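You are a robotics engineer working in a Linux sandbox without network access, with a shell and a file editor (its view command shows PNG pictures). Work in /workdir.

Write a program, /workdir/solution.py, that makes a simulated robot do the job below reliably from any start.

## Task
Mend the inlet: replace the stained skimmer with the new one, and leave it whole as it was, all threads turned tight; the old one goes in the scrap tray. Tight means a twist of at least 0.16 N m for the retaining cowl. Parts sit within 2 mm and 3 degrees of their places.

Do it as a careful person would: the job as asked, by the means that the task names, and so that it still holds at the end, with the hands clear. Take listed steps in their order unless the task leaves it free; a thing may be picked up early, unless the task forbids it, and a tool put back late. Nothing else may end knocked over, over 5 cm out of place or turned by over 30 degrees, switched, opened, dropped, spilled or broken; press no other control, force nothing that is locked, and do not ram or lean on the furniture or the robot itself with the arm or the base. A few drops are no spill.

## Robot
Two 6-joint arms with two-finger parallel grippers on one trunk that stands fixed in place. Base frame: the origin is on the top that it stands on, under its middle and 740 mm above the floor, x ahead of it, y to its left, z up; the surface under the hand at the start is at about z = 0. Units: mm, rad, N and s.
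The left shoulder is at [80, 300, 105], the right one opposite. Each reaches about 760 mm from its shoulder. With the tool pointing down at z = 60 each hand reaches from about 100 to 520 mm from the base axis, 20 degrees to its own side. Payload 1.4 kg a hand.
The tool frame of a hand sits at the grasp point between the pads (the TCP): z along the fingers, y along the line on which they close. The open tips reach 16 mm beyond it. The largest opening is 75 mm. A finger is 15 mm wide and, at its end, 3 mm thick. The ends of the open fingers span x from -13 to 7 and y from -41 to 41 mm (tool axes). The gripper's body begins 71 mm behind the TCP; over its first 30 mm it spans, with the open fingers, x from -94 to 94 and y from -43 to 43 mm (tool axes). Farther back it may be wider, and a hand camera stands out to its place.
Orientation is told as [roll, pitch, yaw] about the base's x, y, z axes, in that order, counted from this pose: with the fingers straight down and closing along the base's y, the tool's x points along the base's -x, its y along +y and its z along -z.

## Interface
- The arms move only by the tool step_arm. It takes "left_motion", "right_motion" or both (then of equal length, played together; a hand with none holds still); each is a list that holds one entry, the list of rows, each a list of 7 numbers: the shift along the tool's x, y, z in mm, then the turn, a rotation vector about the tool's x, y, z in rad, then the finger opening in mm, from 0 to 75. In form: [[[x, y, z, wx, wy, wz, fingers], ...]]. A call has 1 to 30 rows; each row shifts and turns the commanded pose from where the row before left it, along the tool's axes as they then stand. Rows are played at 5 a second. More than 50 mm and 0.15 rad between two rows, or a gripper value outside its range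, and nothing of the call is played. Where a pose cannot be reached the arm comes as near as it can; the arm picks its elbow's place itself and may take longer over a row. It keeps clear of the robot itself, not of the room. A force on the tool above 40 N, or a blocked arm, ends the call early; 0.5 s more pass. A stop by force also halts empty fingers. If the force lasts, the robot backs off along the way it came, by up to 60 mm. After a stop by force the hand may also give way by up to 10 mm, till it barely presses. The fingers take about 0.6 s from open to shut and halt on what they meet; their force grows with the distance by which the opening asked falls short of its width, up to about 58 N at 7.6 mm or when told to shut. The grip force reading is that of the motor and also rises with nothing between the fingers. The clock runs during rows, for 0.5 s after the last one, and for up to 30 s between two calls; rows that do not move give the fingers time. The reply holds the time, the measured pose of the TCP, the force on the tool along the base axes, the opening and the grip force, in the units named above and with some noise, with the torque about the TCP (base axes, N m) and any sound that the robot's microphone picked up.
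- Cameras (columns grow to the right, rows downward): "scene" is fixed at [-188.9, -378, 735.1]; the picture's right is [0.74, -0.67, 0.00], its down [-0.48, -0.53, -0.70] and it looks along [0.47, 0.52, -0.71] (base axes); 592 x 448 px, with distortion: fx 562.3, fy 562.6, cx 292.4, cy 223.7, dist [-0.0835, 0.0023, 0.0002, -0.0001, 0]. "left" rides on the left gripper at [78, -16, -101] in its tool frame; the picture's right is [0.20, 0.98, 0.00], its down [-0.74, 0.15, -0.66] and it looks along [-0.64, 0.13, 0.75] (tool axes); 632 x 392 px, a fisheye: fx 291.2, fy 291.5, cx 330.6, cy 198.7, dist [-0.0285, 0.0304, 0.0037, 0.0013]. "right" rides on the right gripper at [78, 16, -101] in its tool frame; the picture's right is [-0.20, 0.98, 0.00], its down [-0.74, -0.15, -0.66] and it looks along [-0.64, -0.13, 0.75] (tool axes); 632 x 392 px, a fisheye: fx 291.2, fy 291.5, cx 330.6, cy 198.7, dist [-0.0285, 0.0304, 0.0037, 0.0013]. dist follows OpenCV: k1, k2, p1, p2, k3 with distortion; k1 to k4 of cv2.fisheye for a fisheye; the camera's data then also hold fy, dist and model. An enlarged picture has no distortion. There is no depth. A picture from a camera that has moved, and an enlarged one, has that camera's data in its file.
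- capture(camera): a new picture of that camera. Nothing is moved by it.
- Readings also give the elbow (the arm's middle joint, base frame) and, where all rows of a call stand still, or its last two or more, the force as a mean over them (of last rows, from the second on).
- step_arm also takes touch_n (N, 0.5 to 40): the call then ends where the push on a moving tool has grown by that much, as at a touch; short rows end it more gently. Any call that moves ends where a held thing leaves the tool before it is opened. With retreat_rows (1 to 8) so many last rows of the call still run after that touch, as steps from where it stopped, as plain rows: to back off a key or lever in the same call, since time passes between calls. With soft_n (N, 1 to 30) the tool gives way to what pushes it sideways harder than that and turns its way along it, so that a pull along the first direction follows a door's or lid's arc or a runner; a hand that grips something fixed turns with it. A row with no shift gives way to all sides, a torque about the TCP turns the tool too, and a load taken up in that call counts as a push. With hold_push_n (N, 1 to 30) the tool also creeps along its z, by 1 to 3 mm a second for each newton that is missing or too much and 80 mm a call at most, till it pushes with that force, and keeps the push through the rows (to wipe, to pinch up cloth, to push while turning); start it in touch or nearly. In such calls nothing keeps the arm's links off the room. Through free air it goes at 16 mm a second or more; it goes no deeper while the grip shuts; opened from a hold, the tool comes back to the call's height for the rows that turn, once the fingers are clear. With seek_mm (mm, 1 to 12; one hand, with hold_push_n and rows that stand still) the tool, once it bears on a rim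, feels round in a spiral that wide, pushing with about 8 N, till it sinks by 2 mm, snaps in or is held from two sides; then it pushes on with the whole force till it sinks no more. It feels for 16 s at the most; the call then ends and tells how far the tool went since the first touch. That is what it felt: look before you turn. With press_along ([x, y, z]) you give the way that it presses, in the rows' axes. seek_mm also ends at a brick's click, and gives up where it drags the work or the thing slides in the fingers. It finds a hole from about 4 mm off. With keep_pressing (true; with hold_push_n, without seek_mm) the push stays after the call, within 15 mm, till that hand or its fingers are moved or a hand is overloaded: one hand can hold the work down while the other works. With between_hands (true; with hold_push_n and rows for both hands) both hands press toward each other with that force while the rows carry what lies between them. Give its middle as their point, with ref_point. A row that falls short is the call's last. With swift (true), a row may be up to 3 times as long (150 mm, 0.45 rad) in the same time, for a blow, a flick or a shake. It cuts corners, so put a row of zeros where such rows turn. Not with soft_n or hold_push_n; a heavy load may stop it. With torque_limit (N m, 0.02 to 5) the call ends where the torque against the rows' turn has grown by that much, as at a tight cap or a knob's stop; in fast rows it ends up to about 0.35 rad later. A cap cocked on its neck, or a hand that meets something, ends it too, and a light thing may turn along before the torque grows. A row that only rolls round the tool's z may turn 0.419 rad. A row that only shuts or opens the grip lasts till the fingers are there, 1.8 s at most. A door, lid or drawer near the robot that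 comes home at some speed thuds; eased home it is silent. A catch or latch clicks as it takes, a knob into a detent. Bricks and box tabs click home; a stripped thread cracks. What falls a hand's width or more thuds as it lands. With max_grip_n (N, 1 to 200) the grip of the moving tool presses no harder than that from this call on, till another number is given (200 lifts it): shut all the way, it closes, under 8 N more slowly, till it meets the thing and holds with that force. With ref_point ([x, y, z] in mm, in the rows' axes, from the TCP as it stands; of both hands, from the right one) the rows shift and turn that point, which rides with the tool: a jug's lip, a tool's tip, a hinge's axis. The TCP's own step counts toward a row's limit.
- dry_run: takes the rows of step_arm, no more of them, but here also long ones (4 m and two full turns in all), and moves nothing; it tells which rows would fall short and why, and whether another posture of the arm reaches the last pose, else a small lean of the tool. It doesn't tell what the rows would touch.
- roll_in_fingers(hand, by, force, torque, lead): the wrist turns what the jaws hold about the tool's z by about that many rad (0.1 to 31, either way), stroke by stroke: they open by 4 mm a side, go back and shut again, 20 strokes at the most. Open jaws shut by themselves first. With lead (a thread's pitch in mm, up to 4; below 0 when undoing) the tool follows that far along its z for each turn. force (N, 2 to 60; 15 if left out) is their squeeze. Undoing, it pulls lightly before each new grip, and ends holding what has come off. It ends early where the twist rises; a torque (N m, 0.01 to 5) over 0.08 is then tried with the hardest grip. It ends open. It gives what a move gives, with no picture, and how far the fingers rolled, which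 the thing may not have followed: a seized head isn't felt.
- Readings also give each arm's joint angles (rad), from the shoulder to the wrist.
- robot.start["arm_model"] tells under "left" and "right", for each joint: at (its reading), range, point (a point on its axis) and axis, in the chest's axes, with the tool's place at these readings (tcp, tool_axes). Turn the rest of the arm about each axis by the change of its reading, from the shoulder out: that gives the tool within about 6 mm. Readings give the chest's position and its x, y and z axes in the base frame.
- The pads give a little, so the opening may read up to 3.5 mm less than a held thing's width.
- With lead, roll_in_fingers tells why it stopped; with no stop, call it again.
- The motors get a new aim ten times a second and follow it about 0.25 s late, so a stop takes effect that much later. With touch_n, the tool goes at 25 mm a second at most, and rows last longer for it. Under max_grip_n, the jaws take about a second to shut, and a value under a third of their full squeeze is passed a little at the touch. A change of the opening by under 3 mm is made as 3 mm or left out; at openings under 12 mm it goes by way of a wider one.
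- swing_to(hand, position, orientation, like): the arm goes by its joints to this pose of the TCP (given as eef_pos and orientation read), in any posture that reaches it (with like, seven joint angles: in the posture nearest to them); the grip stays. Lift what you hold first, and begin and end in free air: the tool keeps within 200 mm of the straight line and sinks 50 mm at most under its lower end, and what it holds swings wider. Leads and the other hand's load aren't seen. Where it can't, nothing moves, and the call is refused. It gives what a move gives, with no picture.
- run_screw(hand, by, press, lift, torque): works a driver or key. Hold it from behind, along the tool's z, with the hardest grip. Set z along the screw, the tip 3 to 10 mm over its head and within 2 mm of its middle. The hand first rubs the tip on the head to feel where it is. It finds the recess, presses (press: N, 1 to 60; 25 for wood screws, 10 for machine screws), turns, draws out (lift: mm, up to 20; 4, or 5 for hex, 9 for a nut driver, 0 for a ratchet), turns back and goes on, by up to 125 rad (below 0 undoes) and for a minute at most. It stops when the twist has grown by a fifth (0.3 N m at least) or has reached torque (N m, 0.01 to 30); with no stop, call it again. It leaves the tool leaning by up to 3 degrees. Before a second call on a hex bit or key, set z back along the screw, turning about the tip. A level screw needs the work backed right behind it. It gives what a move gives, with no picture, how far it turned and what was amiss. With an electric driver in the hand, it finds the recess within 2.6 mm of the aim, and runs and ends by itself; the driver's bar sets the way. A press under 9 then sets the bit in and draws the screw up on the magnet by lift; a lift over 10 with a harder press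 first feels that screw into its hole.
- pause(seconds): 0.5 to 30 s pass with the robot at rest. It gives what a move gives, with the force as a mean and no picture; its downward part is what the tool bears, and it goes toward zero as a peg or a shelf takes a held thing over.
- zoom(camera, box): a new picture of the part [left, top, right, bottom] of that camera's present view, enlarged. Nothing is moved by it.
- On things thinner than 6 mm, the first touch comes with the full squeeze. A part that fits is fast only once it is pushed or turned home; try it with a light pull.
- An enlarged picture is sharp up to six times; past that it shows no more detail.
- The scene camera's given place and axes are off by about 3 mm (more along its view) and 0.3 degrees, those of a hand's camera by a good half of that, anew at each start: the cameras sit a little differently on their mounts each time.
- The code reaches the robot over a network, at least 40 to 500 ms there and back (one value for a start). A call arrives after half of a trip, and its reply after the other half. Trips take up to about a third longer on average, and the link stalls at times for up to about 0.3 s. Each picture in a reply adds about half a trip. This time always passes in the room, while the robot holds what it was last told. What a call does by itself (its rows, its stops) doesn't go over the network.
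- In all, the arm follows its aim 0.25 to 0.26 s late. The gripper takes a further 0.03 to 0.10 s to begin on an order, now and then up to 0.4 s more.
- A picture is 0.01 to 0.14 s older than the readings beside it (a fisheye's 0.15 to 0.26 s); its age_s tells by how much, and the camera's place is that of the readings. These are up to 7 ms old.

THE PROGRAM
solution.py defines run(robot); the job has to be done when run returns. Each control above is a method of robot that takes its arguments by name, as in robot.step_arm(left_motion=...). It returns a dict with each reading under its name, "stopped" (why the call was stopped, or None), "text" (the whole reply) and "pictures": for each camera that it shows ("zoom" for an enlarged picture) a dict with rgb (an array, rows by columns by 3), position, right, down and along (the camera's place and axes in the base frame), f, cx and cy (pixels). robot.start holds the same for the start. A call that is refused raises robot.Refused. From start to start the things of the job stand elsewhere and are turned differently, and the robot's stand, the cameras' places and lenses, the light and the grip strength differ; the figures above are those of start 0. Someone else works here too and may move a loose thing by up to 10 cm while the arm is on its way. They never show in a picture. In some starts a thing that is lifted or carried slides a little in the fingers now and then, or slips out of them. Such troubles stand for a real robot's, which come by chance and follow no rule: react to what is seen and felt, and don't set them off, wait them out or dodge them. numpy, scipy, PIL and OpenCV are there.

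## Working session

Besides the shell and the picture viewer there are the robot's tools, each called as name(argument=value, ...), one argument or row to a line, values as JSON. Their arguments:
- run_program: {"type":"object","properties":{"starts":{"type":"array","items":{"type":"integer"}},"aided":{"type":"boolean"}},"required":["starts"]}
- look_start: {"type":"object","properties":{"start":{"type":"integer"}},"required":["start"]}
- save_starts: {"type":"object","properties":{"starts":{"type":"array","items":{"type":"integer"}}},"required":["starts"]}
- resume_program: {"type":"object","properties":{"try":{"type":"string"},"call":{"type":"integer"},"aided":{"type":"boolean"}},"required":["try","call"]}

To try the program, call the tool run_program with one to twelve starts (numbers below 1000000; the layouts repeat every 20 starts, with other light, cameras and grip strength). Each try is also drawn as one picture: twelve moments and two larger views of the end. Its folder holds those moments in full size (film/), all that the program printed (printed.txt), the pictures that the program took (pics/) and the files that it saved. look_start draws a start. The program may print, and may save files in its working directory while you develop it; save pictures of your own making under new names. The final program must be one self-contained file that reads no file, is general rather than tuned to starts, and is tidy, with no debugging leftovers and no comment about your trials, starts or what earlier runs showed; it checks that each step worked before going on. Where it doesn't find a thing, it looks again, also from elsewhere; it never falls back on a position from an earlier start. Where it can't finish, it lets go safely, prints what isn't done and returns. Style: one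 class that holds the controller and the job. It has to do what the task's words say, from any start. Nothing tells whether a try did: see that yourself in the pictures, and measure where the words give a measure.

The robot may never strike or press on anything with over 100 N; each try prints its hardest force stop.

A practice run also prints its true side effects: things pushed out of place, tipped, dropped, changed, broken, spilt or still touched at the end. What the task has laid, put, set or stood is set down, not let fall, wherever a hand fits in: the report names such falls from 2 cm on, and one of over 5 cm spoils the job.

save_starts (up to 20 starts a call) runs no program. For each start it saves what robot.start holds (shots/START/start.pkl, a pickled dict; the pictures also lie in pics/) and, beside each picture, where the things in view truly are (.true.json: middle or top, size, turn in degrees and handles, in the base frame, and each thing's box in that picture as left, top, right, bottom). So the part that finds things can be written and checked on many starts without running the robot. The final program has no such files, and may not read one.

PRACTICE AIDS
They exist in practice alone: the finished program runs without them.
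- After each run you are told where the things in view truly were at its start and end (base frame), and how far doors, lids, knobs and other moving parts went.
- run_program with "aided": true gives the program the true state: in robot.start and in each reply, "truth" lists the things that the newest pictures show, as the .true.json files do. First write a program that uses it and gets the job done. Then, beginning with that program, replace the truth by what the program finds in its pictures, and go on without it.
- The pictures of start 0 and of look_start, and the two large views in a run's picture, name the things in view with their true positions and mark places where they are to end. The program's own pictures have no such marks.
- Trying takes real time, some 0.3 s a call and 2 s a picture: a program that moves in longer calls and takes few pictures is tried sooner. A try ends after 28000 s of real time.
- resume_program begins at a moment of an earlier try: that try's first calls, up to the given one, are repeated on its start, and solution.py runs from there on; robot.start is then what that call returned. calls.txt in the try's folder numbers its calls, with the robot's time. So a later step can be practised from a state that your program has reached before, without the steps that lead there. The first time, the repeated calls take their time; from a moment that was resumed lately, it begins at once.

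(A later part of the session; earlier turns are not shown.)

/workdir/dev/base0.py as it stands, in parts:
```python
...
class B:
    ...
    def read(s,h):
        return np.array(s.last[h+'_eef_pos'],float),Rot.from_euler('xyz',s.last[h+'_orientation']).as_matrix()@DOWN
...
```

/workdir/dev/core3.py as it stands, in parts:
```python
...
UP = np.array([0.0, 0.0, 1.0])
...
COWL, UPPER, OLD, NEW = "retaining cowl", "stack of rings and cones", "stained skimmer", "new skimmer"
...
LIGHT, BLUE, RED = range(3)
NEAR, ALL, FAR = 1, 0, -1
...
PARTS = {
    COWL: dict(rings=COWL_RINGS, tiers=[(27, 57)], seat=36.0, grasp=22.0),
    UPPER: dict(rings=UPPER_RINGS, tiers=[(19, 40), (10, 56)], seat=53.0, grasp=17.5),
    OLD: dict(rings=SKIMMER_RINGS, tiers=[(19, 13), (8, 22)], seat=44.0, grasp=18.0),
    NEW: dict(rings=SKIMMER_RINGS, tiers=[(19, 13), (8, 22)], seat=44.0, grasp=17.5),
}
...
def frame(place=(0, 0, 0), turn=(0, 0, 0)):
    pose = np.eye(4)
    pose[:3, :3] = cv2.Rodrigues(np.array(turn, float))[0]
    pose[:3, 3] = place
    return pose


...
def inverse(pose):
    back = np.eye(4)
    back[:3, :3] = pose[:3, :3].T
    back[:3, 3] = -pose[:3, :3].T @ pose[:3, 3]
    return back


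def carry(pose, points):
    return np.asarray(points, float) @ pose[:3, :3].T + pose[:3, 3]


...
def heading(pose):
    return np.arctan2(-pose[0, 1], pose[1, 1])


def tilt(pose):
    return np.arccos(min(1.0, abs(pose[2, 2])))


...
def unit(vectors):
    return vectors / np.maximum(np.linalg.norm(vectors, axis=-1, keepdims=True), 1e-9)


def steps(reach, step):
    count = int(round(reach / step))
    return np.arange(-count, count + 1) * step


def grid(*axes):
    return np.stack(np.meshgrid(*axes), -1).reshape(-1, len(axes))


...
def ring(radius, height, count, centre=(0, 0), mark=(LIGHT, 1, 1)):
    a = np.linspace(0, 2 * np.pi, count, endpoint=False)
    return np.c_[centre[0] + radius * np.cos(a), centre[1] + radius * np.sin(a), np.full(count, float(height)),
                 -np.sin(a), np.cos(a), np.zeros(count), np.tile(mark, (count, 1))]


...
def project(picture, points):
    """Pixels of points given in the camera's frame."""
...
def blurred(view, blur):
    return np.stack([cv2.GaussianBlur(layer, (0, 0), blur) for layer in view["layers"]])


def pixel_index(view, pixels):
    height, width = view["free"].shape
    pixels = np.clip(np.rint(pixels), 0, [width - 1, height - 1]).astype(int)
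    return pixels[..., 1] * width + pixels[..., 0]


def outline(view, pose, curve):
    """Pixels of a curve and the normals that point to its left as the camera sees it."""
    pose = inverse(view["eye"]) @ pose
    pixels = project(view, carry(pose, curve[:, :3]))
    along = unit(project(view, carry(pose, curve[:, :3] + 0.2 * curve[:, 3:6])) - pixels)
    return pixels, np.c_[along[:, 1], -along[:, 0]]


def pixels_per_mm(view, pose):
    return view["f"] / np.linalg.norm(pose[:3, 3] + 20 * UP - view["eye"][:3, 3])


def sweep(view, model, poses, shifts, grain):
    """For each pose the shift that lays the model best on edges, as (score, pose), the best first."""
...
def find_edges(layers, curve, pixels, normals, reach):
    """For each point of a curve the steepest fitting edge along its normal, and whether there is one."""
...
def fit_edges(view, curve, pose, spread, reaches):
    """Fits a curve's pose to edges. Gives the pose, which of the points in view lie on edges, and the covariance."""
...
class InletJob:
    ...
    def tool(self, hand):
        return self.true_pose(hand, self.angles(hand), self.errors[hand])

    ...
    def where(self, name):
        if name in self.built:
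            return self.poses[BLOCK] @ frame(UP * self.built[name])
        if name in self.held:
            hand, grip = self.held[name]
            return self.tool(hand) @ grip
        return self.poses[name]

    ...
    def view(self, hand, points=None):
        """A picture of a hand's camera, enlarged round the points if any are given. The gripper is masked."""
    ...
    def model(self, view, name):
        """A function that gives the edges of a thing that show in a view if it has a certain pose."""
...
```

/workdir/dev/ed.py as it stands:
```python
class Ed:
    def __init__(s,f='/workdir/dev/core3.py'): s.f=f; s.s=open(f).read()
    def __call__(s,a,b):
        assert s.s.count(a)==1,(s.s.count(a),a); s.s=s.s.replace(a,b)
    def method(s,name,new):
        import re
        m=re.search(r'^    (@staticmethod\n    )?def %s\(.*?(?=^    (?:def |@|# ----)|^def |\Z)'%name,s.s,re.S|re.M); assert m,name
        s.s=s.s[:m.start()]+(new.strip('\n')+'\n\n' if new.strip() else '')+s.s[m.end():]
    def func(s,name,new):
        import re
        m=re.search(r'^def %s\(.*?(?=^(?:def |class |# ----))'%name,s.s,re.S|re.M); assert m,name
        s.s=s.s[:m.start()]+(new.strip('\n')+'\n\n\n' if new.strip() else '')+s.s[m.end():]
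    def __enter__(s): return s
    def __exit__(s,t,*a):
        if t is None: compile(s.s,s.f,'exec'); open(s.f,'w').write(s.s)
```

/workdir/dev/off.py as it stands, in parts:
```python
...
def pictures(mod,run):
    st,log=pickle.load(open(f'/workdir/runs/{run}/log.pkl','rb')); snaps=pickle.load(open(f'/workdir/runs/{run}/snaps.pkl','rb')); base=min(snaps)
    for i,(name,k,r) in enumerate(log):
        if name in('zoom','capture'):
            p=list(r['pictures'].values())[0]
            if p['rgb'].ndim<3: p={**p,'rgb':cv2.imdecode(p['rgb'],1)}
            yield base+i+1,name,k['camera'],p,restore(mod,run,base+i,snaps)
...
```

View /workdir/pics/m.png

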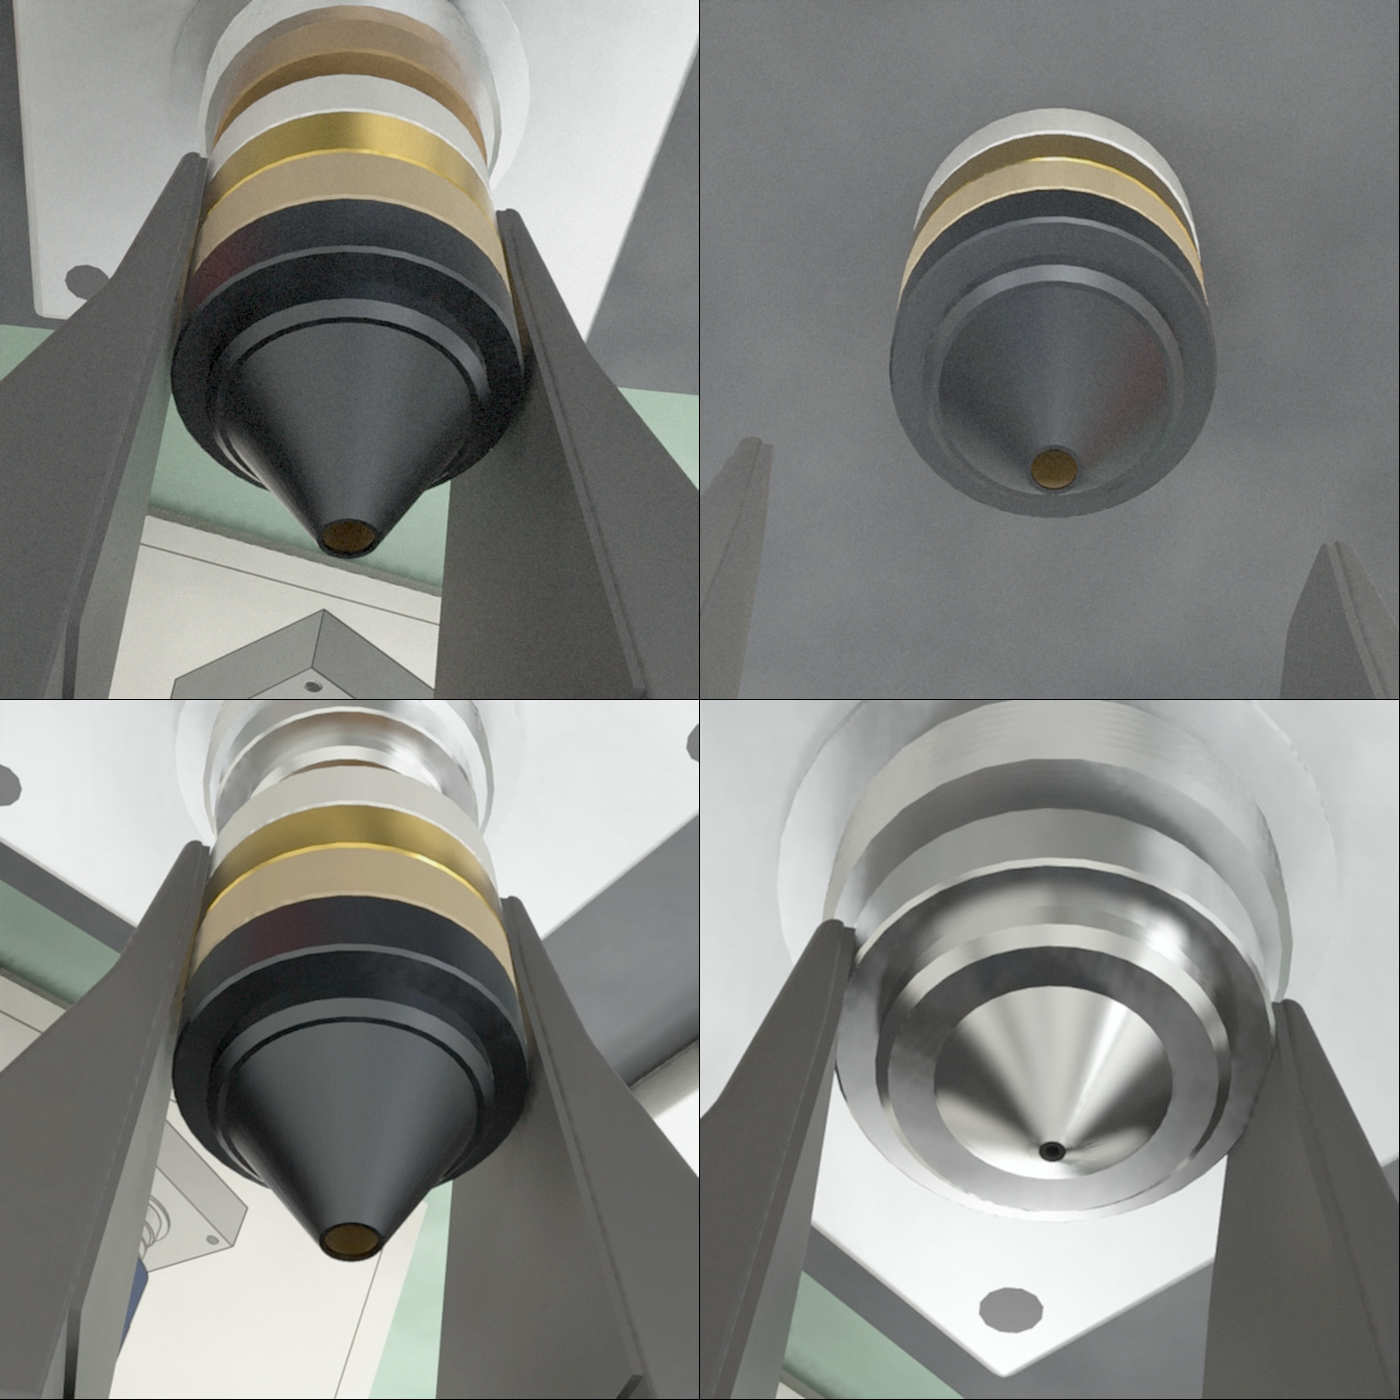

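```bash
cd /workdir/dev; python3 - <<'E'
from ed import Ed
with Ed() as rep:
    rep.func('spot','''
def spot(view, model, guess, reach, grain, spread, swing=0.0, axis=UP):
    """Fits a model that lies within reach of a guess, and may be turned by swing about one of its axes."""
    size = np.linalg.norm(model(guess)[:, :3], axis=1).mean()
    along = unit(guess[:3, 3] + 20 * UP - view["eye"][:3, 3])
    across = unit(np.cross(along, view["eye"][:3, 1]))
    axes = np.array([across, np.cross(along, across), along])

    def best_near(pose, span, step, turn, depths):
        poses = [pose @ frame(turn=np.multiply(axis, angle)) for angle in steps(turn, 1.5 * step / size)]
        return sweep(view, model, poses, grid(steps(span, step), steps(span, step), depths) @ axes, step)[0]

    rough = [guess] + [best_near(guess, reach, grain, swing, [depth * grain])[1] for depth in (-4, 0, 4)]
    fine = [best_near(pose, 1.4 * grain, grain / 3, min(swing, grain / size), steps(3 * grain, grain)) for pose in rough]
    pose = max(fine, key=lambda item: item[0])[1]
    reaches = np.array([1.2, 0.6, 0.3, 0.0] if grain > 1 else [0.7, 0.4, 0.0]) * grain * pixels_per_mm(view, pose)
    return fit_edges(view, model(pose), pose, np.array(spread, float), reaches)
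''')
    rep("int(np.clip(2.5 * radius, 10, 48))","int(np.clip(2.5 * radius, 24, 48))")
    s=rep.s; a=s.index('UPPER_RINGS ='); b=s.index('COWL_RINGS =')
    rep.s=s[:a]+'''UPPER_RINGS = [(19, 0, NEAR, LIGHT, 0), (19, 9, NEAR, BLUE, -1), (19, 18, NEAR, BLUE, 1), (19, 27, NEAR, BLUE, 1),
               (19, 27, NEAR, LIGHT, -1), (19, 35.4, NEAR, LIGHT, 1), (18.8, 35.8, FAR, LIGHT, 0), (15.1, 38.6, NEAR, LIGHT, 1),
               (13.85, 39.9, NEAR, LIGHT, -1), (2.4, 56, ALL, BLUE, -1)]
'''+s[b:]
    rep("(0.8, 21.9, ALL, LIGHT, 0)","(0.8, 21.9, ALL, LIGHT, -1)")
E
cat > fits.py <<'E'
import re,off,numpy as np,ast
def cases(m,runs,names):
    for r in runs:
        L={}
        for l in open(f'/workdir/runs/{r}/dev.txt'):
            g=re.match(r'#(\d+) t\d+   fit (.{9}) (ok|FAIL) (\S+) \[(.*?)\] d \[(.*?)\] tilt (\S+) yaw (\S+)(?: true (\[.*?\]) (\S+) (\S+))?',l)
            if g:
                nm=[n for n in names if n.startswith(g[2])]
                if nm: L.setdefault(int(g[1]),(nm[0],g))
        for n,name,cam,p,j in off.pictures(m,r):
            if n in L:
                nm,g=L[n]; pos=np.array(g[5].split(),float); d=np.array(g[6].split(),float)
                j.call=lambda *a,p=p,cam=cam,**k:{'pictures':{cam:p,'zoom':p}}
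                v=j.view(cam); held=nm in j.held and nm not in j.built
                guess=j.where(nm) if held else m.frame(pos-d,m.UP*np.radians(float(g[8])))
                yield dict(run=r,n=n,name=nm,j=j,view=v,guess=guess,held=held,pos=pos,ok=g[3]=='ok',share=g[4],true=None if not g[9] else [*ast.literal_eval(g[9]),float(g[10]),float(g[11])])
E
cat > t5.py <<'E'
import core3 as m,fits,sys,time,mont,off,pickle
from core3 import *
C=[c for c in fits.cases(m,['016_start0','016_start17','017_start0'],[UPPER]) if not(c['run']=='016_start0' and c['n']>205)]
def fit(c):
    j,v=c['j'],c['view']
    if c['held']: return spot(v,j.model(v,c['name']),c['guess'],4.,1.,[2,2,2,.01,.05,1e-4],.06,(0,1,0))
    return spot(v,j.model(v,c['name']),c['guess'],6.,1.,[2,2,2,.01,.01,1e-4])
for it in range(3):
    R=m.PARTS[UPPER]['rings']; obs=[]
    for c in C:
        t=time.time(); pose,oe,_=fit(c); c['pose']=pose
        if it in(0,2): print(c['run'][-3:],c['n'],'H' if c['held'] else ' ',c['share'],'%.2f'%oe.mean(),pose[:3,3].round(1),(pose[:3,3]-c['true'][:3]).round(1),'%.1f'%np.degrees(tilt(pose)),c['true'][3],'%.1fs'%(time.time()-t))
        v=c['view']; layers=blurred(v,.9); eye=carry(inverse(pose),v['eye'][:3,3]); o=[]
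        for k,(r,h,side,layer,sign) in enumerate(R):
            cv=ring(r,h,48,mark=(layer,sign,1)); f=(unit(cv[:,:2])*unit(eye[:2]-cv[:,:2])).sum(1); cv=cv[side*f>=.2*abs(side)]
            px,nn=outline(v,pose,cv); e,g=find_edges(layers,cv,px,nn,4.); g&=v['free'].ravel()[pixel_index(v,px)]>0
            o.append((np.full(g.sum(),k),unit(cv[g,:2]),e[g],nn[g]))
        obs.append([np.concatenate(x) for x in zip(*o)])
    R0=np.array([r[:2] for r in R],float); nv=len(C)
    if it==0: prior=R0.copy()
    def res(x):
        rr=R0+x[:R0.size].reshape(-1,2); out=[]
        for i,(c,(k,u,e,nn)) in enumerate(zip(C,obs)):
            y=x[R0.size+5*i:][:5]; T=inverse(c['view']['eye'])@c['pose']@frame(y[:3],[*(y[3:]*.01),0])
            out+=[((project(c['view'],carry(T,np.c_[u*rr[k,:1],rr[k,1]]))-e)*nn).sum(1),y*[.1,.1,.1,.3 if c['held'] else 2,.3 if c['held'] else 2]]
        w=np.full(R0.shape,3.); w[:6,0]=40; w[[1,3],1]=20
        return np.concatenate(out+[((rr-prior)*w).ravel()])
    f=least_squares(res,np.zeros(R0.size+5*nv),loss='soft_l1',f_scale=.7,max_nfev=6)
    rr=R0+f.x[:R0.size].reshape(-1,2); m.PARTS[UPPER]['rings']=[(round(a,2),round(b,2),*r[2:]) for (a,b),r in zip(rr.tolist(),R)]; print(m.PARTS[UPPER]['rings'])
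E
time python3 t5.py | awk 'NR<=17 || NR>=36'
```

```text
rt0 115 H 0.68/79 0.83 [287.1  -7.7  58.1] [-2.9  2.3 -0.9] 0.5 0.0 0.5s
rt0 118 H 0.61/71 0.75 [138.9 -74.2  15.1] [-3.1  1.8  1.1] 1.3 2.0 0.5s
rt0 123   0.67/85 0.74 [138.9 -73.5   0.9] [-2.1  1.5  0.9] 0.4 0.0 0.3s
rt0 195   0.74/93 0.79 [139.5 -73.9   1.7] [-1.5  1.1  1.7] 0.4 0.0 0.3s
rt0 197   0.55/69 0.72 [138.6 -74.1   1.5] [-2.4  0.9  1.5] 0.2 0.0 0.3s
rt0 203   0.55/69 0.72 [137.7 -73.9   1.7] [-3.3  1.1  1.7] 0.3 0.0 0.3s
t17 123 H 0.68/78 0.82 [303.1  97.6  59.3] [13.1  7.6 -0.7] 0.2 0.0 0.5s
t17 127 H 0.58/66 0.75 [197.2  24.4  13.1] [14.2  6.4  1.1] 0.3 1.0 0.5s
t17 132   0.64/81 0.77 [195.2  22.3   0.8] [14.2  5.3  0.8] 0.5 0.0 0.3s
t17 234   0.72/95 0.81 [196.8  23.7  -0.4] [15.8  6.7 -0.4] 0.6 0.0 0.3s
t17 237   0.67/80 0.78 [194.9  22.6   0.6] [13.9  5.6  0.6] 0.4 0.0 0.3s
t17 240   0.60/76 0.72 [194.9  22.6   0.6] [13.9  5.6  0.6] 0.6 0.0 0.3s
t17 244 H 0.65/72 0.71 [194.4  23.1   7.1] [14.4  6.1  1.1] 0.5 0.0 0.5s
t17 247 H 0.70/78 0.73 [303.   96.1  74.9] [14.   8.1 -0.1] 1.1 1.0 0.5s
t17 251 H 0.66/76 0.75 [303.4  97.8  68.8] [14.4  7.8 -1.2] 0.2 0.0 0.5s
t17 255 H 0.66/76 0.77 [302.4  97.3  62.5] [13.4  7.3 -0.5] 1.2 2.0 0.5s
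t17 260 H 0.66/77 0.77 [302.1  96.4  60.8] [14.1  7.4 -0.2] 1.0 1.0 0.5s
rt0 478   0.63/80 0.65 [141.  -66.1   1.5] [-4.   0.9  1.5] 0.7 0.0 0.3s
rt0 495   0.67/85 0.75 [142.7 -65.6   1.8] [-2.3  1.4  1.8] 0.4 0.0 0.3s
rt0 512   0.58/73 0.65 [140.7 -66.2   1.6] [-4.3  0.8  1.6] 0.6 0.0 0.3s
[(19.1, 0.1, 1, 0, 0), (19.01, 9.0, 1, 1, -1), (19.12, 18.09, 1, 1, 1), (18.96, 27.3, 1, 1, 1), (19.09, 27.15, 1, 0, -1), (19.08, 35.22, 1, 0, 1), (19.03, 35.53, -1, 0, 0), (15.12, 38.56, 1, 0, 1), (13.87, 39.89, 1, 0, -1), (2.37, 55.85, 0, 1, -1)]
[(18.99, 0.2, 1, 0, 0), (18.91, 8.99, 1, 1, -1), (19.02, 17.85, 1, 1, 1), (18.89, 27.13, 1, 1, 1), (19.01, 26.85, 1, 0, -1), (19.02, 34.84, 1, 0, 1), (18.98, 35.42, -1, 0, 0), (15.06, 38.16, 1, 0, 1), (13.81, 39.48, 1, 0, -1), (2.38, 55.44, 0, 1, -1)]
rt0 115 H 0.68/79 0.91 [286.6  -7.8  58.6] [-3.4  2.2 -0.4] 0.9 0.0 0.5s
rt0 118 H 0.61/71 0.90 [138.4 -74.2  15.7] [-3.6  1.8  1.7] 0.9 2.0 0.4s
rt0 123   0.67/85 0.84 [138.3 -73.5   1.4] [-2.7  1.5  1.4] 0.7 0.0 0.2s
rt0 195   0.74/93 0.90 [139.8 -73.7   1.9] [-1.2  1.3  1.9] 0.2 0.0 0.2s
rt0 197   0.55/69 0.85 [138.9 -73.8   1.9] [-2.1  1.2  1.9] 0.5 0.0 0.2s
rt0 203   0.55/69 0.85 [138.  -73.5   2.1] [-3.   1.5  2.1] 0.4 0.0 0.2s
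t17 123 H 0.68/78 0.94 [302.6  97.6  59.8] [12.6  7.6 -0.2] 0.7 0.0 0.4s
t17 127 H 0.58/66 0.87 [196.7  24.4  13.7] [13.7  6.4  1.7] 0.3 1.0 0.4s
t17 132   0.64/81 0.86 [194.6  22.3   1.3] [13.6  5.3  1.3] 1.0 0.0 0.2s
t17 234   0.72/95 0.90 [196.6  23.5   0. ] [15.6  6.5  0. ] 0.9 0.0 0.2s
t17 237   0.67/80 0.86 [194.5  22.3   1.1] [13.5  5.3  1.1] 0.9 0.0 0.2s
t17 240   0.60/76 0.84 [194.4  22.3   1.1] [13.4  5.3  1.1] 1.1 0.0 0.2s
t17 244 H 0.65/72 0.84 [193.9  22.9   7.6] [13.9  5.9  1.6] 1.1 0.0 0.4s
t17 247 H 0.70/78 0.86 [302.6  95.8  75.2] [13.6  7.8  0.2] 0.6 1.0 0.4s
t17 251 H 0.66/76 0.86 [302.9  97.4  69.4] [13.9  7.4 -0.6] 0.7 0.0 0.4s
t17 255 H 0.66/76 0.86 [302.   96.9  63. ] [13.   6.9  0. ] 0.7 2.0 0.4s
t17 260 H 0.66/77 0.84 [301.7  96.1  61.3] [13.7  7.1  0.3] 0.5 1.0 0.4s
t17 264 H 0.72/82 0.90 [302.1  95.7  52. ] [12.1  6.7 -1. ] 0.7 0.0 0.4s
t17 267   0.71/89 0.89 [302.4  95.5  52.5] [12.4  6.5 -0.5] 0.7 0.0 0.2s
rt0 205   0.57/63 0.81 [138.5 -74.2   1.9] [-3.5  0.8  1.9] 0.7 0.0 0.2s
rt0 222   0.66/83 0.72 [139.2 -72.2   2.2] [-1.8  1.8  2.2] 0.3 0.0 0.2s
rt0 241   0.65/81 0.76 [138.5 -72.    2.1] [-3.5  1.   2.1] 0.3 0.0 0.2s
rt0 258   0.67/85 0.76 [139.7 -72.2   1.6] [-2.3  1.8  1.6] 0.4 0.0 0.2s
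rt0 275   0.57/72 0.79 [139.3 -71.8   1.7] [-2.7  2.2  1.7] 0.5 0.0 0.2s
rt0 291   0.58/73 0.80 [140.3 -71.3   2.1] [-2.7  1.7  2.1] 0.4 0.0 0.2s
rt0 306   0.56/67 0.81 [140.2 -69.8   1.6] [-2.8  2.2  1.6] 0.7 0.0 0.3s
rt0 322   0.57/72 0.71 [139.  -70.5   1.7] [-3.   2.5  1.7] 0.7 0.0 0.3s
rt0 338   0.57/68 0.73 [140.4 -70.9   1.5] [-1.6  2.1  1.5] 0.9 0.0 0.3s
rt0 354   0.53/64 0.80 [141.  -70.    1.5] [-2.   2.   1.5] 1.0 0.0 0.2s
rt0 371   0.58/72 0.80 [142.5 -69.4   1.4] [-2.5  2.6  1.4] 0.5 0.0 0.2s
rt0 389   0.60/75 0.74 [143.8 -68.7   1.5] [-3.2  2.3  1.5] 0.4 0.0 0.2s
rt0 405   0.62/77 0.76 [144.3 -67.1   1.6] [-2.7  2.9  1.6] 0.5 0.0 0.3s
rt0 424   0.65/82 0.77 [143.1 -68.2   1.9] [-4.9  0.8  1.9] 1.0 0.0 0.3s
rt0 441   0.62/78 0.70 [143.8 -67.8   2. ] [-2.2  1.2  2. ] 0.4 0.0 0.2s
rt0 462   0.65/82 0.72 [142.5 -67.5   2. ] [-4.5  1.5  2. ] 0.4 0.0 0.2s
rt0 478   0.63/80 0.73 [141.1 -65.6   1.9] [-3.9  1.4  1.9] 0.3 0.0 0.2s
rt0 495   0.67/85 0.84 [142.9 -65.2   2.1] [-2.1  1.8  2.1] 0.6 0.0 0.3s
rt0 512   0.58/73 0.75 [140.8 -65.9   2. ] [-4.2  1.1  2. ] 0.2 0.0 0.3s
[(18.99, 0.3, 1, 0, 0), (18.91, 9.0, 1, 1, -1), (19.02, 17.75, 1, 1, 1), (18.92, 27.07, 1, 1, 1), (19.02, 26.77, 1, 0, -1), (19.04, 34.74, 1, 0, 1), (19.0, 35.54, -1, 0, 0), (15.09, 38.09, 1, 0, 1), (13.84, 39.42, 1, 0, -1), (2.39, 55.44, 0, 1, -1)]
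real	1m0.595s
user	0m57.297s
sys	0m7.504s
```

```bash
cd /workdir/dev; python3 - <<'E'
from ed import Ed
with Ed() as rep:
    s=rep.s; a=s.index('UPPER_RINGS ='); b=s.index('COWL_RINGS =')
    rep.s=s[:a]+'''UPPER_RINGS = [(19, 0.1, NEAR, LIGHT, 0), (18.9, 9, NEAR, BLUE, -1), (19, 17.9, NEAR, BLUE, 1), (18.9, 27.1, NEAR, BLUE, 1),
               (19, 26.9, NEAR, LIGHT, -1), (19, 34.9, NEAR, LIGHT, 1), (19, 35.5, FAR, LIGHT, 0), (15.1, 38.25, NEAR, LIGHT, 1),
               (13.85, 39.55, NEAR, LIGHT, -1), (2.4, 55.5, ALL, BLUE, -1)]
'''+s[b:]
E
cat > t6.py <<'E'
import core3 as m,fits,sys,time,mont,off,pickle
from core3 import *
def test(j,v,guess):
    pose,oe,_=spot(v,j.model(v,UPPER),guess,4.,1.,[2,2,2,.01,.05,1e-4],.06,(0,1,0))
    out=[]
    for sign in (0,1):
        curve = ring(19, 0.1, 120, mark=(LIGHT, sign, 1))
        curve = curve[curve[:, :2] @ unit(carry(inverse(pose), v["eye"][:3, 3])[:2]) > 8]
        out.append(fit_edges(v, curve, pose, np.array([0.2]*3+[1e-4]*3), (5, 5))[1].mean().round(2))
    return pose[:3,3].round(1),oe.mean().round(2),out
for c in fits.cases(m,['016_start0','016_start17'],[UPPER]):
    if c['held']: print(c['run'],c['n'],*test(c['j'],c['view'],c['guess']),c['true'])
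for n,name,cam,p,j in off.pictures(m,'017_start0'):
    if j.state['left_width']<40 and name=='zoom':
        j.call=lambda *a,**k:{'pictures':{cam:p,'zoom':p}}
        print(n,*test(j,j.view(cam),frame(j.tool(cam)[:3,3]-17.5*UP,UP*heading(j.tool(cam)))))
E
python3 t6.py
cat > t7.py <<'E'
import core3 as m,fits,sys,time,mont,off,pickle
from core3 import *
for c in fits.cases(m,sys.argv[1:],[NEW,OLD,COWL]):
    j,v=c['j'],c['view']
    pose,oe,_=spot(v,j.model(v,c['name']),c['guess'],4.,1.,[2,2,2,.01,.05,1e-4],.06,(0,1,0)) if c['held'] else spot(v,j.model(v,c['name']),c['guess'],6.,1.,[2,2,2,.01,.01,1e-4])
    print(c['name'][:3],c['n'],c['share'][:4],'%.2f'%oe.mean(),'%.1f'%np.linalg.norm(pose[:3,3]-c['pos']),end=' | ')
E
python3 t7.py 016_start0 016_start17
```

```text
016_start0 115 [286.6  -7.8  58.5] 0.92 [np.float64(1.0), np.float64(1.0)] [290.0, -10.0, 59.0, 0.0]
016_start0 118 [138.5 -74.2  15.6] 0.9 [np.float64(1.0), np.float64(1.0)] [142.0, -76.0, 14.0, 2.0]
016_start0 207 [139.4 -74.9   9.4] 0.87 [np.float64(0.98), np.float64(0.98)] [142.0, -76.0, 0.0, 0.0]
016_start0 210 [287.6  -5.5  75.8] 0.76 [np.float64(0.21), np.float64(0.19)] [145.0, -78.0, 0.0, 0.0]
016_start0 214 [288.3  -3.8  76.7] 0.77 [np.float64(0.16), np.float64(0.14)] [145.0, -78.0, 0.0, 0.0]
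016_start0 220 [289.   -3.1  67.3] 0.52 [np.float64(0.21), np.float64(0.21)] [145.0, -78.0, 0.0, 0.0]
016_start0 224 [287.9  -4.   66.1] 0.74 [np.float64(0.37), np.float64(0.4)] [145.0, -78.0, 0.0, 0.0]
016_start0 228 [287.4  -6.3  46. ] 0.39 [np.float64(0.67), np.float64(0.26)] [145.0, -78.0, 0.0, 0.0]
016_start17 123 [302.7  97.6  59.7] 0.94 [np.float64(0.95), np.float64(0.98)] [290.0, 90.0, 60.0, 0.0]
016_start17 127 [196.7  24.4  13.6] 0.87 [np.float64(1.0), np.float64(1.0)] [183.0, 18.0, 12.0, 1.0]
016_start17 244 [194.   22.9   7.5] 0.86 [np.float64(1.0), np.float64(1.0)] [180.0, 17.0, 6.0, 0.0]
016_start17 247 [302.7  95.9  75.1] 0.86 [np.float64(0.77), np.float64(0.67)] [289.0, 88.0, 75.0, 1.0]
016_start17 251 [302.9  97.5  69.3] 0.85 [np.float64(0.63), np.float64(0.6)] [289.0, 90.0, 70.0, 0.0]
016_start17 255 [302.   97.   62.9] 0.88 [np.float64(0.79), np.float64(0.77)] [289.0, 90.0, 63.0, 2.0]
016_start17 260 [301.7  96.1  61.2] 0.85 [np.float64(0.74), np.float64(0.93)] [288.0, 89.0, 61.0, 1.0]
016_start17 264 [302.1  95.7  52. ] 0.86 [np.float64(0.81), np.float64(0.56)] [290.0, 89.0, 53.0, 0.0]
205 [138.5 -74.2   1.8] 0.82 [np.float64(1.0), np.float64(1.0)]
207 [138.7 -73.9   1.9] 0.82 [np.float64(1.0), np.float64(1.0)]
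215 [138.7 -75.1   5.4] 0.71 [np.float64(0.42), np.float64(0.42)]
232 [139.4 -72.9   7.2] 0.73 [np.float64(1.0), np.float64(1.0)]
252 [137.9 -73.2   5.7] 0.75 [np.float64(1.0), np.float64(1.0)]
269 [140.4 -72.4   4.9] 0.72 [np.float64(1.0), np.float64(1.0)]
285 [140.5 -73.3   5.1] 0.76 [np.float64(0.32), np.float64(0.32)]
301 [140.6 -73.7   5.9] 0.76 [np.float64(0.98), np.float64(0.98)]
316 [140.  -69.9   5.1] 0.76 [np.float64(1.0), np.float64(1.0)]
332 [139.8 -71.3   5.2] 0.73 [np.float64(0.98), np.float64(0.98)]
348 [140.8 -71.1   4.6] 0.75 [np.float64(1.0), np.float64(1.0)]
365 [142.3 -71.3   5.8] 0.73 [np.float64(1.0), np.float64(1.0)]
383 [144.  -69.8   5.2] 0.72 [np.float64(1.0), np.float64(1.0)]
399 [144.8 -68.4   5.4] 0.72 [np.float64(1.0), np.float64(1.0)]
415 [144.6 -67.3   6. ] 0.78 [np.float64(1.0), np.float64(1.0)]
436 [142.1 -68.1   5.2] 0.79 [np.float64(1.0), np.float64(1.0)]
455 [144.2 -68.6   5.6] 0.64 [np.float64(0.11), np.float64(0.11)]
472 [143.2 -68.9   6.2] 0.65 [np.float64(0.21), np.float64(0.21)]
488 [141.3 -66.8   7.2] 0.71 [np.float64(0.16), np.float64(0.16)]
505 [144.8 -65.9   4.4] 0.61 [np.float64(0.91), np.float64(0.91)]
522 [141.7 -68.2   6.4] 0.75 [np.float64(1.0), np.float64(1.0)]
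ret 30 0.83 0.84 0.1 | ret 39 0.85 0.84 0.1 | ret 48 0.92 0.92 0.0 | ret 57 0.90 0.89 0.0 | ret 66 0.92 0.91 0.0 | ret 80 0.94 0.94 0.1 | ret 81 0.94 0.94 0.1 | ret 83 0.94 0.94 0.1 | ret 89 0.94 0.94 0.1 | ret 94 0.94 0.93 0.1 | sta 144 0.79 0.79 0.1 | sta 149 0.75 0.74 0.0 | sta 154 0.69 0.69 0.1 | new 162 0.86 0.79 0.1 | new 165 0.84 0.80 0.1 | new 167 0.77 0.73 0.0 | new 169 0.75 0.71 0.1 | new 172 0.74 0.70 0.0 | new 175 0.69 0.68 0.1 | new 180 0.75 0.75 0.0 | new 183 0.77 0.77 0.0 | new 187 0.69 0.71 0.2 | new 190 0.71 0.72 0.1 | ret 31 0.84 0.84 0.1 | ret 45 0.85 0.84 0.0 | ret 56 0.87 0.87 0.0 | ret 67 0.93 0.92 0.0 | ret 79 0.91 0.90 0.1 | ret 90 0.86 0.94 0.3 | ret 91 0.92 0.93 0.1 | ret 94 0.92 0.93 0.1 | ret 100 0.94 0.94 0.1 | ret 105 0.93 0.93 0.1 | sta 160 0.79 0.79 0.1 | sta 167 0.75 0.73 0.1 | sta 172 0.69 0.69 0.2 | new 180 0.90 0.83 0.0 | new 183 0.81 0.79 0.1 | new 185 0.73 0.70 0.1 | new 188 0.71 0.69 0.1 | new 193 0.74 0.70 0.1 | new 197 0.68 0.66 0.1 | new 201 0.67 0.66 0.2 | new 205 0.21 0.74 8.9 | new 209 0.68 0.68 0.2 | new 215 0.71 0.69 0.2 | new 222 0.73 0.73 0.2 | new 226 0.69 0.70 0.1 | new 229 0.61 0.62 0.2 | ret 271 0.88 0.88 0.0 | ret 275 0.92 0.91 0.1 | ret 278 0.93 0.92 0.0 | ret 282 0.97 0.97 0.1 | ret 286 0.90 0.90 0.1 | ret 290 0.89 0.86 0.1 | ret 293 0.92 0.92 0.0 | ret 296 0.93 0.92 0.1 | ret 301 0.92 0.92 0.0 | ret 304 0.93 0.93 0.0 | ret 308 0.88 0.89 0.1 | ret 310 0.91 0.92 0.1 | ret 313 0.92 0.89 0.0 | ret 324 0.84 0.84 0.1 | ret 335 0.84 0.86 0.1 | ret 346 0.79 0.81 0.0 | ret 357 0.77 0.78 0.1 | ret 413 0.78 0.79 0.1 | 
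```

```bash
cd /workdir/dev; python3 - <<'E'
s=open('t6.py').read()
a=s.index('    out=[]'); b=s.index('for c in fits')
s=s[:a]+'''    eye=carry(inverse(pose),v['eye'][:3,3]); a=np.arctan2(eye[1],eye[0])+steps(.8,.04)
    z=np.arange(-2.5,8.1,1.)
    pts=np.stack([np.c_[19*np.cos(a),19*np.sin(a),0*a+h] for h in z])
    g=v['layers'][LIGHT].ravel()[pixel_index(v,project(v,carry(inverse(v['eye'])@pose,pts)))].mean(1)
    return pose[2,3].round(1),(100*np.diff(g)).round().astype(int)
'''+s[b:]
open('t6.py','w').write(s)
E
python3 t6.py
```

```text
016_start0 115 58.5 [  0  -1 131   2   1   0   1   0   0   1] [290.0, -10.0, 59.0, 0.0]
016_start0 118 15.6 [-1 -6 95 -1  0  1  1  0  1  1] [142.0, -76.0, 14.0, 2.0]
016_start0 207 9.4 [ 0  1 14  6 -3 -2 -4 -4 -5 -6] [142.0, -76.0, 0.0, 0.0]
016_start0 210 75.8 [-5 -4  1 21 16  5  3  3  1  0] [145.0, -78.0, 0.0, 0.0]
016_start0 214 76.7 [-7 -5 -1  0 23 11  7  3  2  1] [145.0, -78.0, 0.0, 0.0]
016_start0 220 67.3 [ 11   9   6   3   6   1   0 -26 -22  -8] [145.0, -78.0, 0.0, 0.0]
016_start0 224 66.1 [16 16  9  8  3  2 10  2  2 -4] [145.0, -78.0, 0.0, 0.0]
016_start0 228 46.0 [-8 -2 -1 -8 -4  1  1  2  1  0] [145.0, -78.0, 0.0, 0.0]
016_start17 123 59.7 [ -3   3 129   5   0   0   0   0   1   0] [290.0, 90.0, 60.0, 0.0]
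016_start17 127 13.6 [-3 -6 99  0  1  1  1  0  0  1] [183.0, 18.0, 12.0, 1.0]
016_start17 244 7.5 [-4 -7 97  0  1  1  1  1  1  1] [180.0, 17.0, 6.0, 0.0]
016_start17 247 75.1 [-3 -2 33  0  0  0  0  0  0  0] [289.0, 88.0, 75.0, 1.0]
016_start17 251 69.3 [-12 -36  40   0   0   0   0   0   0   0] [289.0, 90.0, 70.0, 0.0]
016_start17 255 62.9 [ 5  6 44  0  0  0  0  0  0  0] [289.0, 90.0, 63.0, 2.0]
016_start17 260 61.2 [-18  -7  88   0   1   0   0   0   0   0] [288.0, 89.0, 61.0, 1.0]
016_start17 264 52.0 [ 1  1 11 -1  1  0  0  0  1  0] [290.0, 89.0, 53.0, 0.0]
205 1.8 [-2 -7 61  1  0  0  0  0  1  1]
207 1.9 [-2 -9 64 -1  0  1  0  0  1  1]
215 5.4 [ 1  0  1  1  0  1  2  1 -1 -3]
232 7.2 [-6 -8 -8 90  3  1  0  0  0  0]
252 5.7 [ -6 -11   6  75   1   0   0   1   0   0]
269 4.9 [ -5  -9 -13  80   5   1   0   1   0   0]
285 5.1 [ 1  1  1  1  1  1  5  0  0 -3]
301 5.9 [-5 -8 -8 34 50  1  1  1  0  0]
316 5.1 [ -3  -6 -11  44  35   1   0   1   1   0]
332 5.2 [ -3  -6 -10  32  47   0   0   1   0   0]
348 4.6 [-3 -6 -9 32 46  1  1  0  0  1]
365 5.8 [-3 -7 -6 54 30  1  1  1  0  0]
383 5.2 [-3 -5 -7 63 19  1  1  0  1  0]
399 5.4 [-3 -7 -9 81  3  1  1  0  1  1]
415 6.0 [-10  -8  42  46   1   1   0   0   1   0]
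436 5.2 [-10 -14  85   0   1   1   0   0   1   1]
455 5.6 [ 1  1  1  0  0  1  6  0 -1 -5]
472 6.2 [ 1  1  1  0  1  2  5  0 -2 -4]
488 7.2 [ 1  1  1  1  1  7  0  0 -1 -3]
505 4.4 [-1 -7 50 10  1  1  1  1  1  6]
522 6.4 [-7 -7 39 42  0  1  0  1  0 -1]
```

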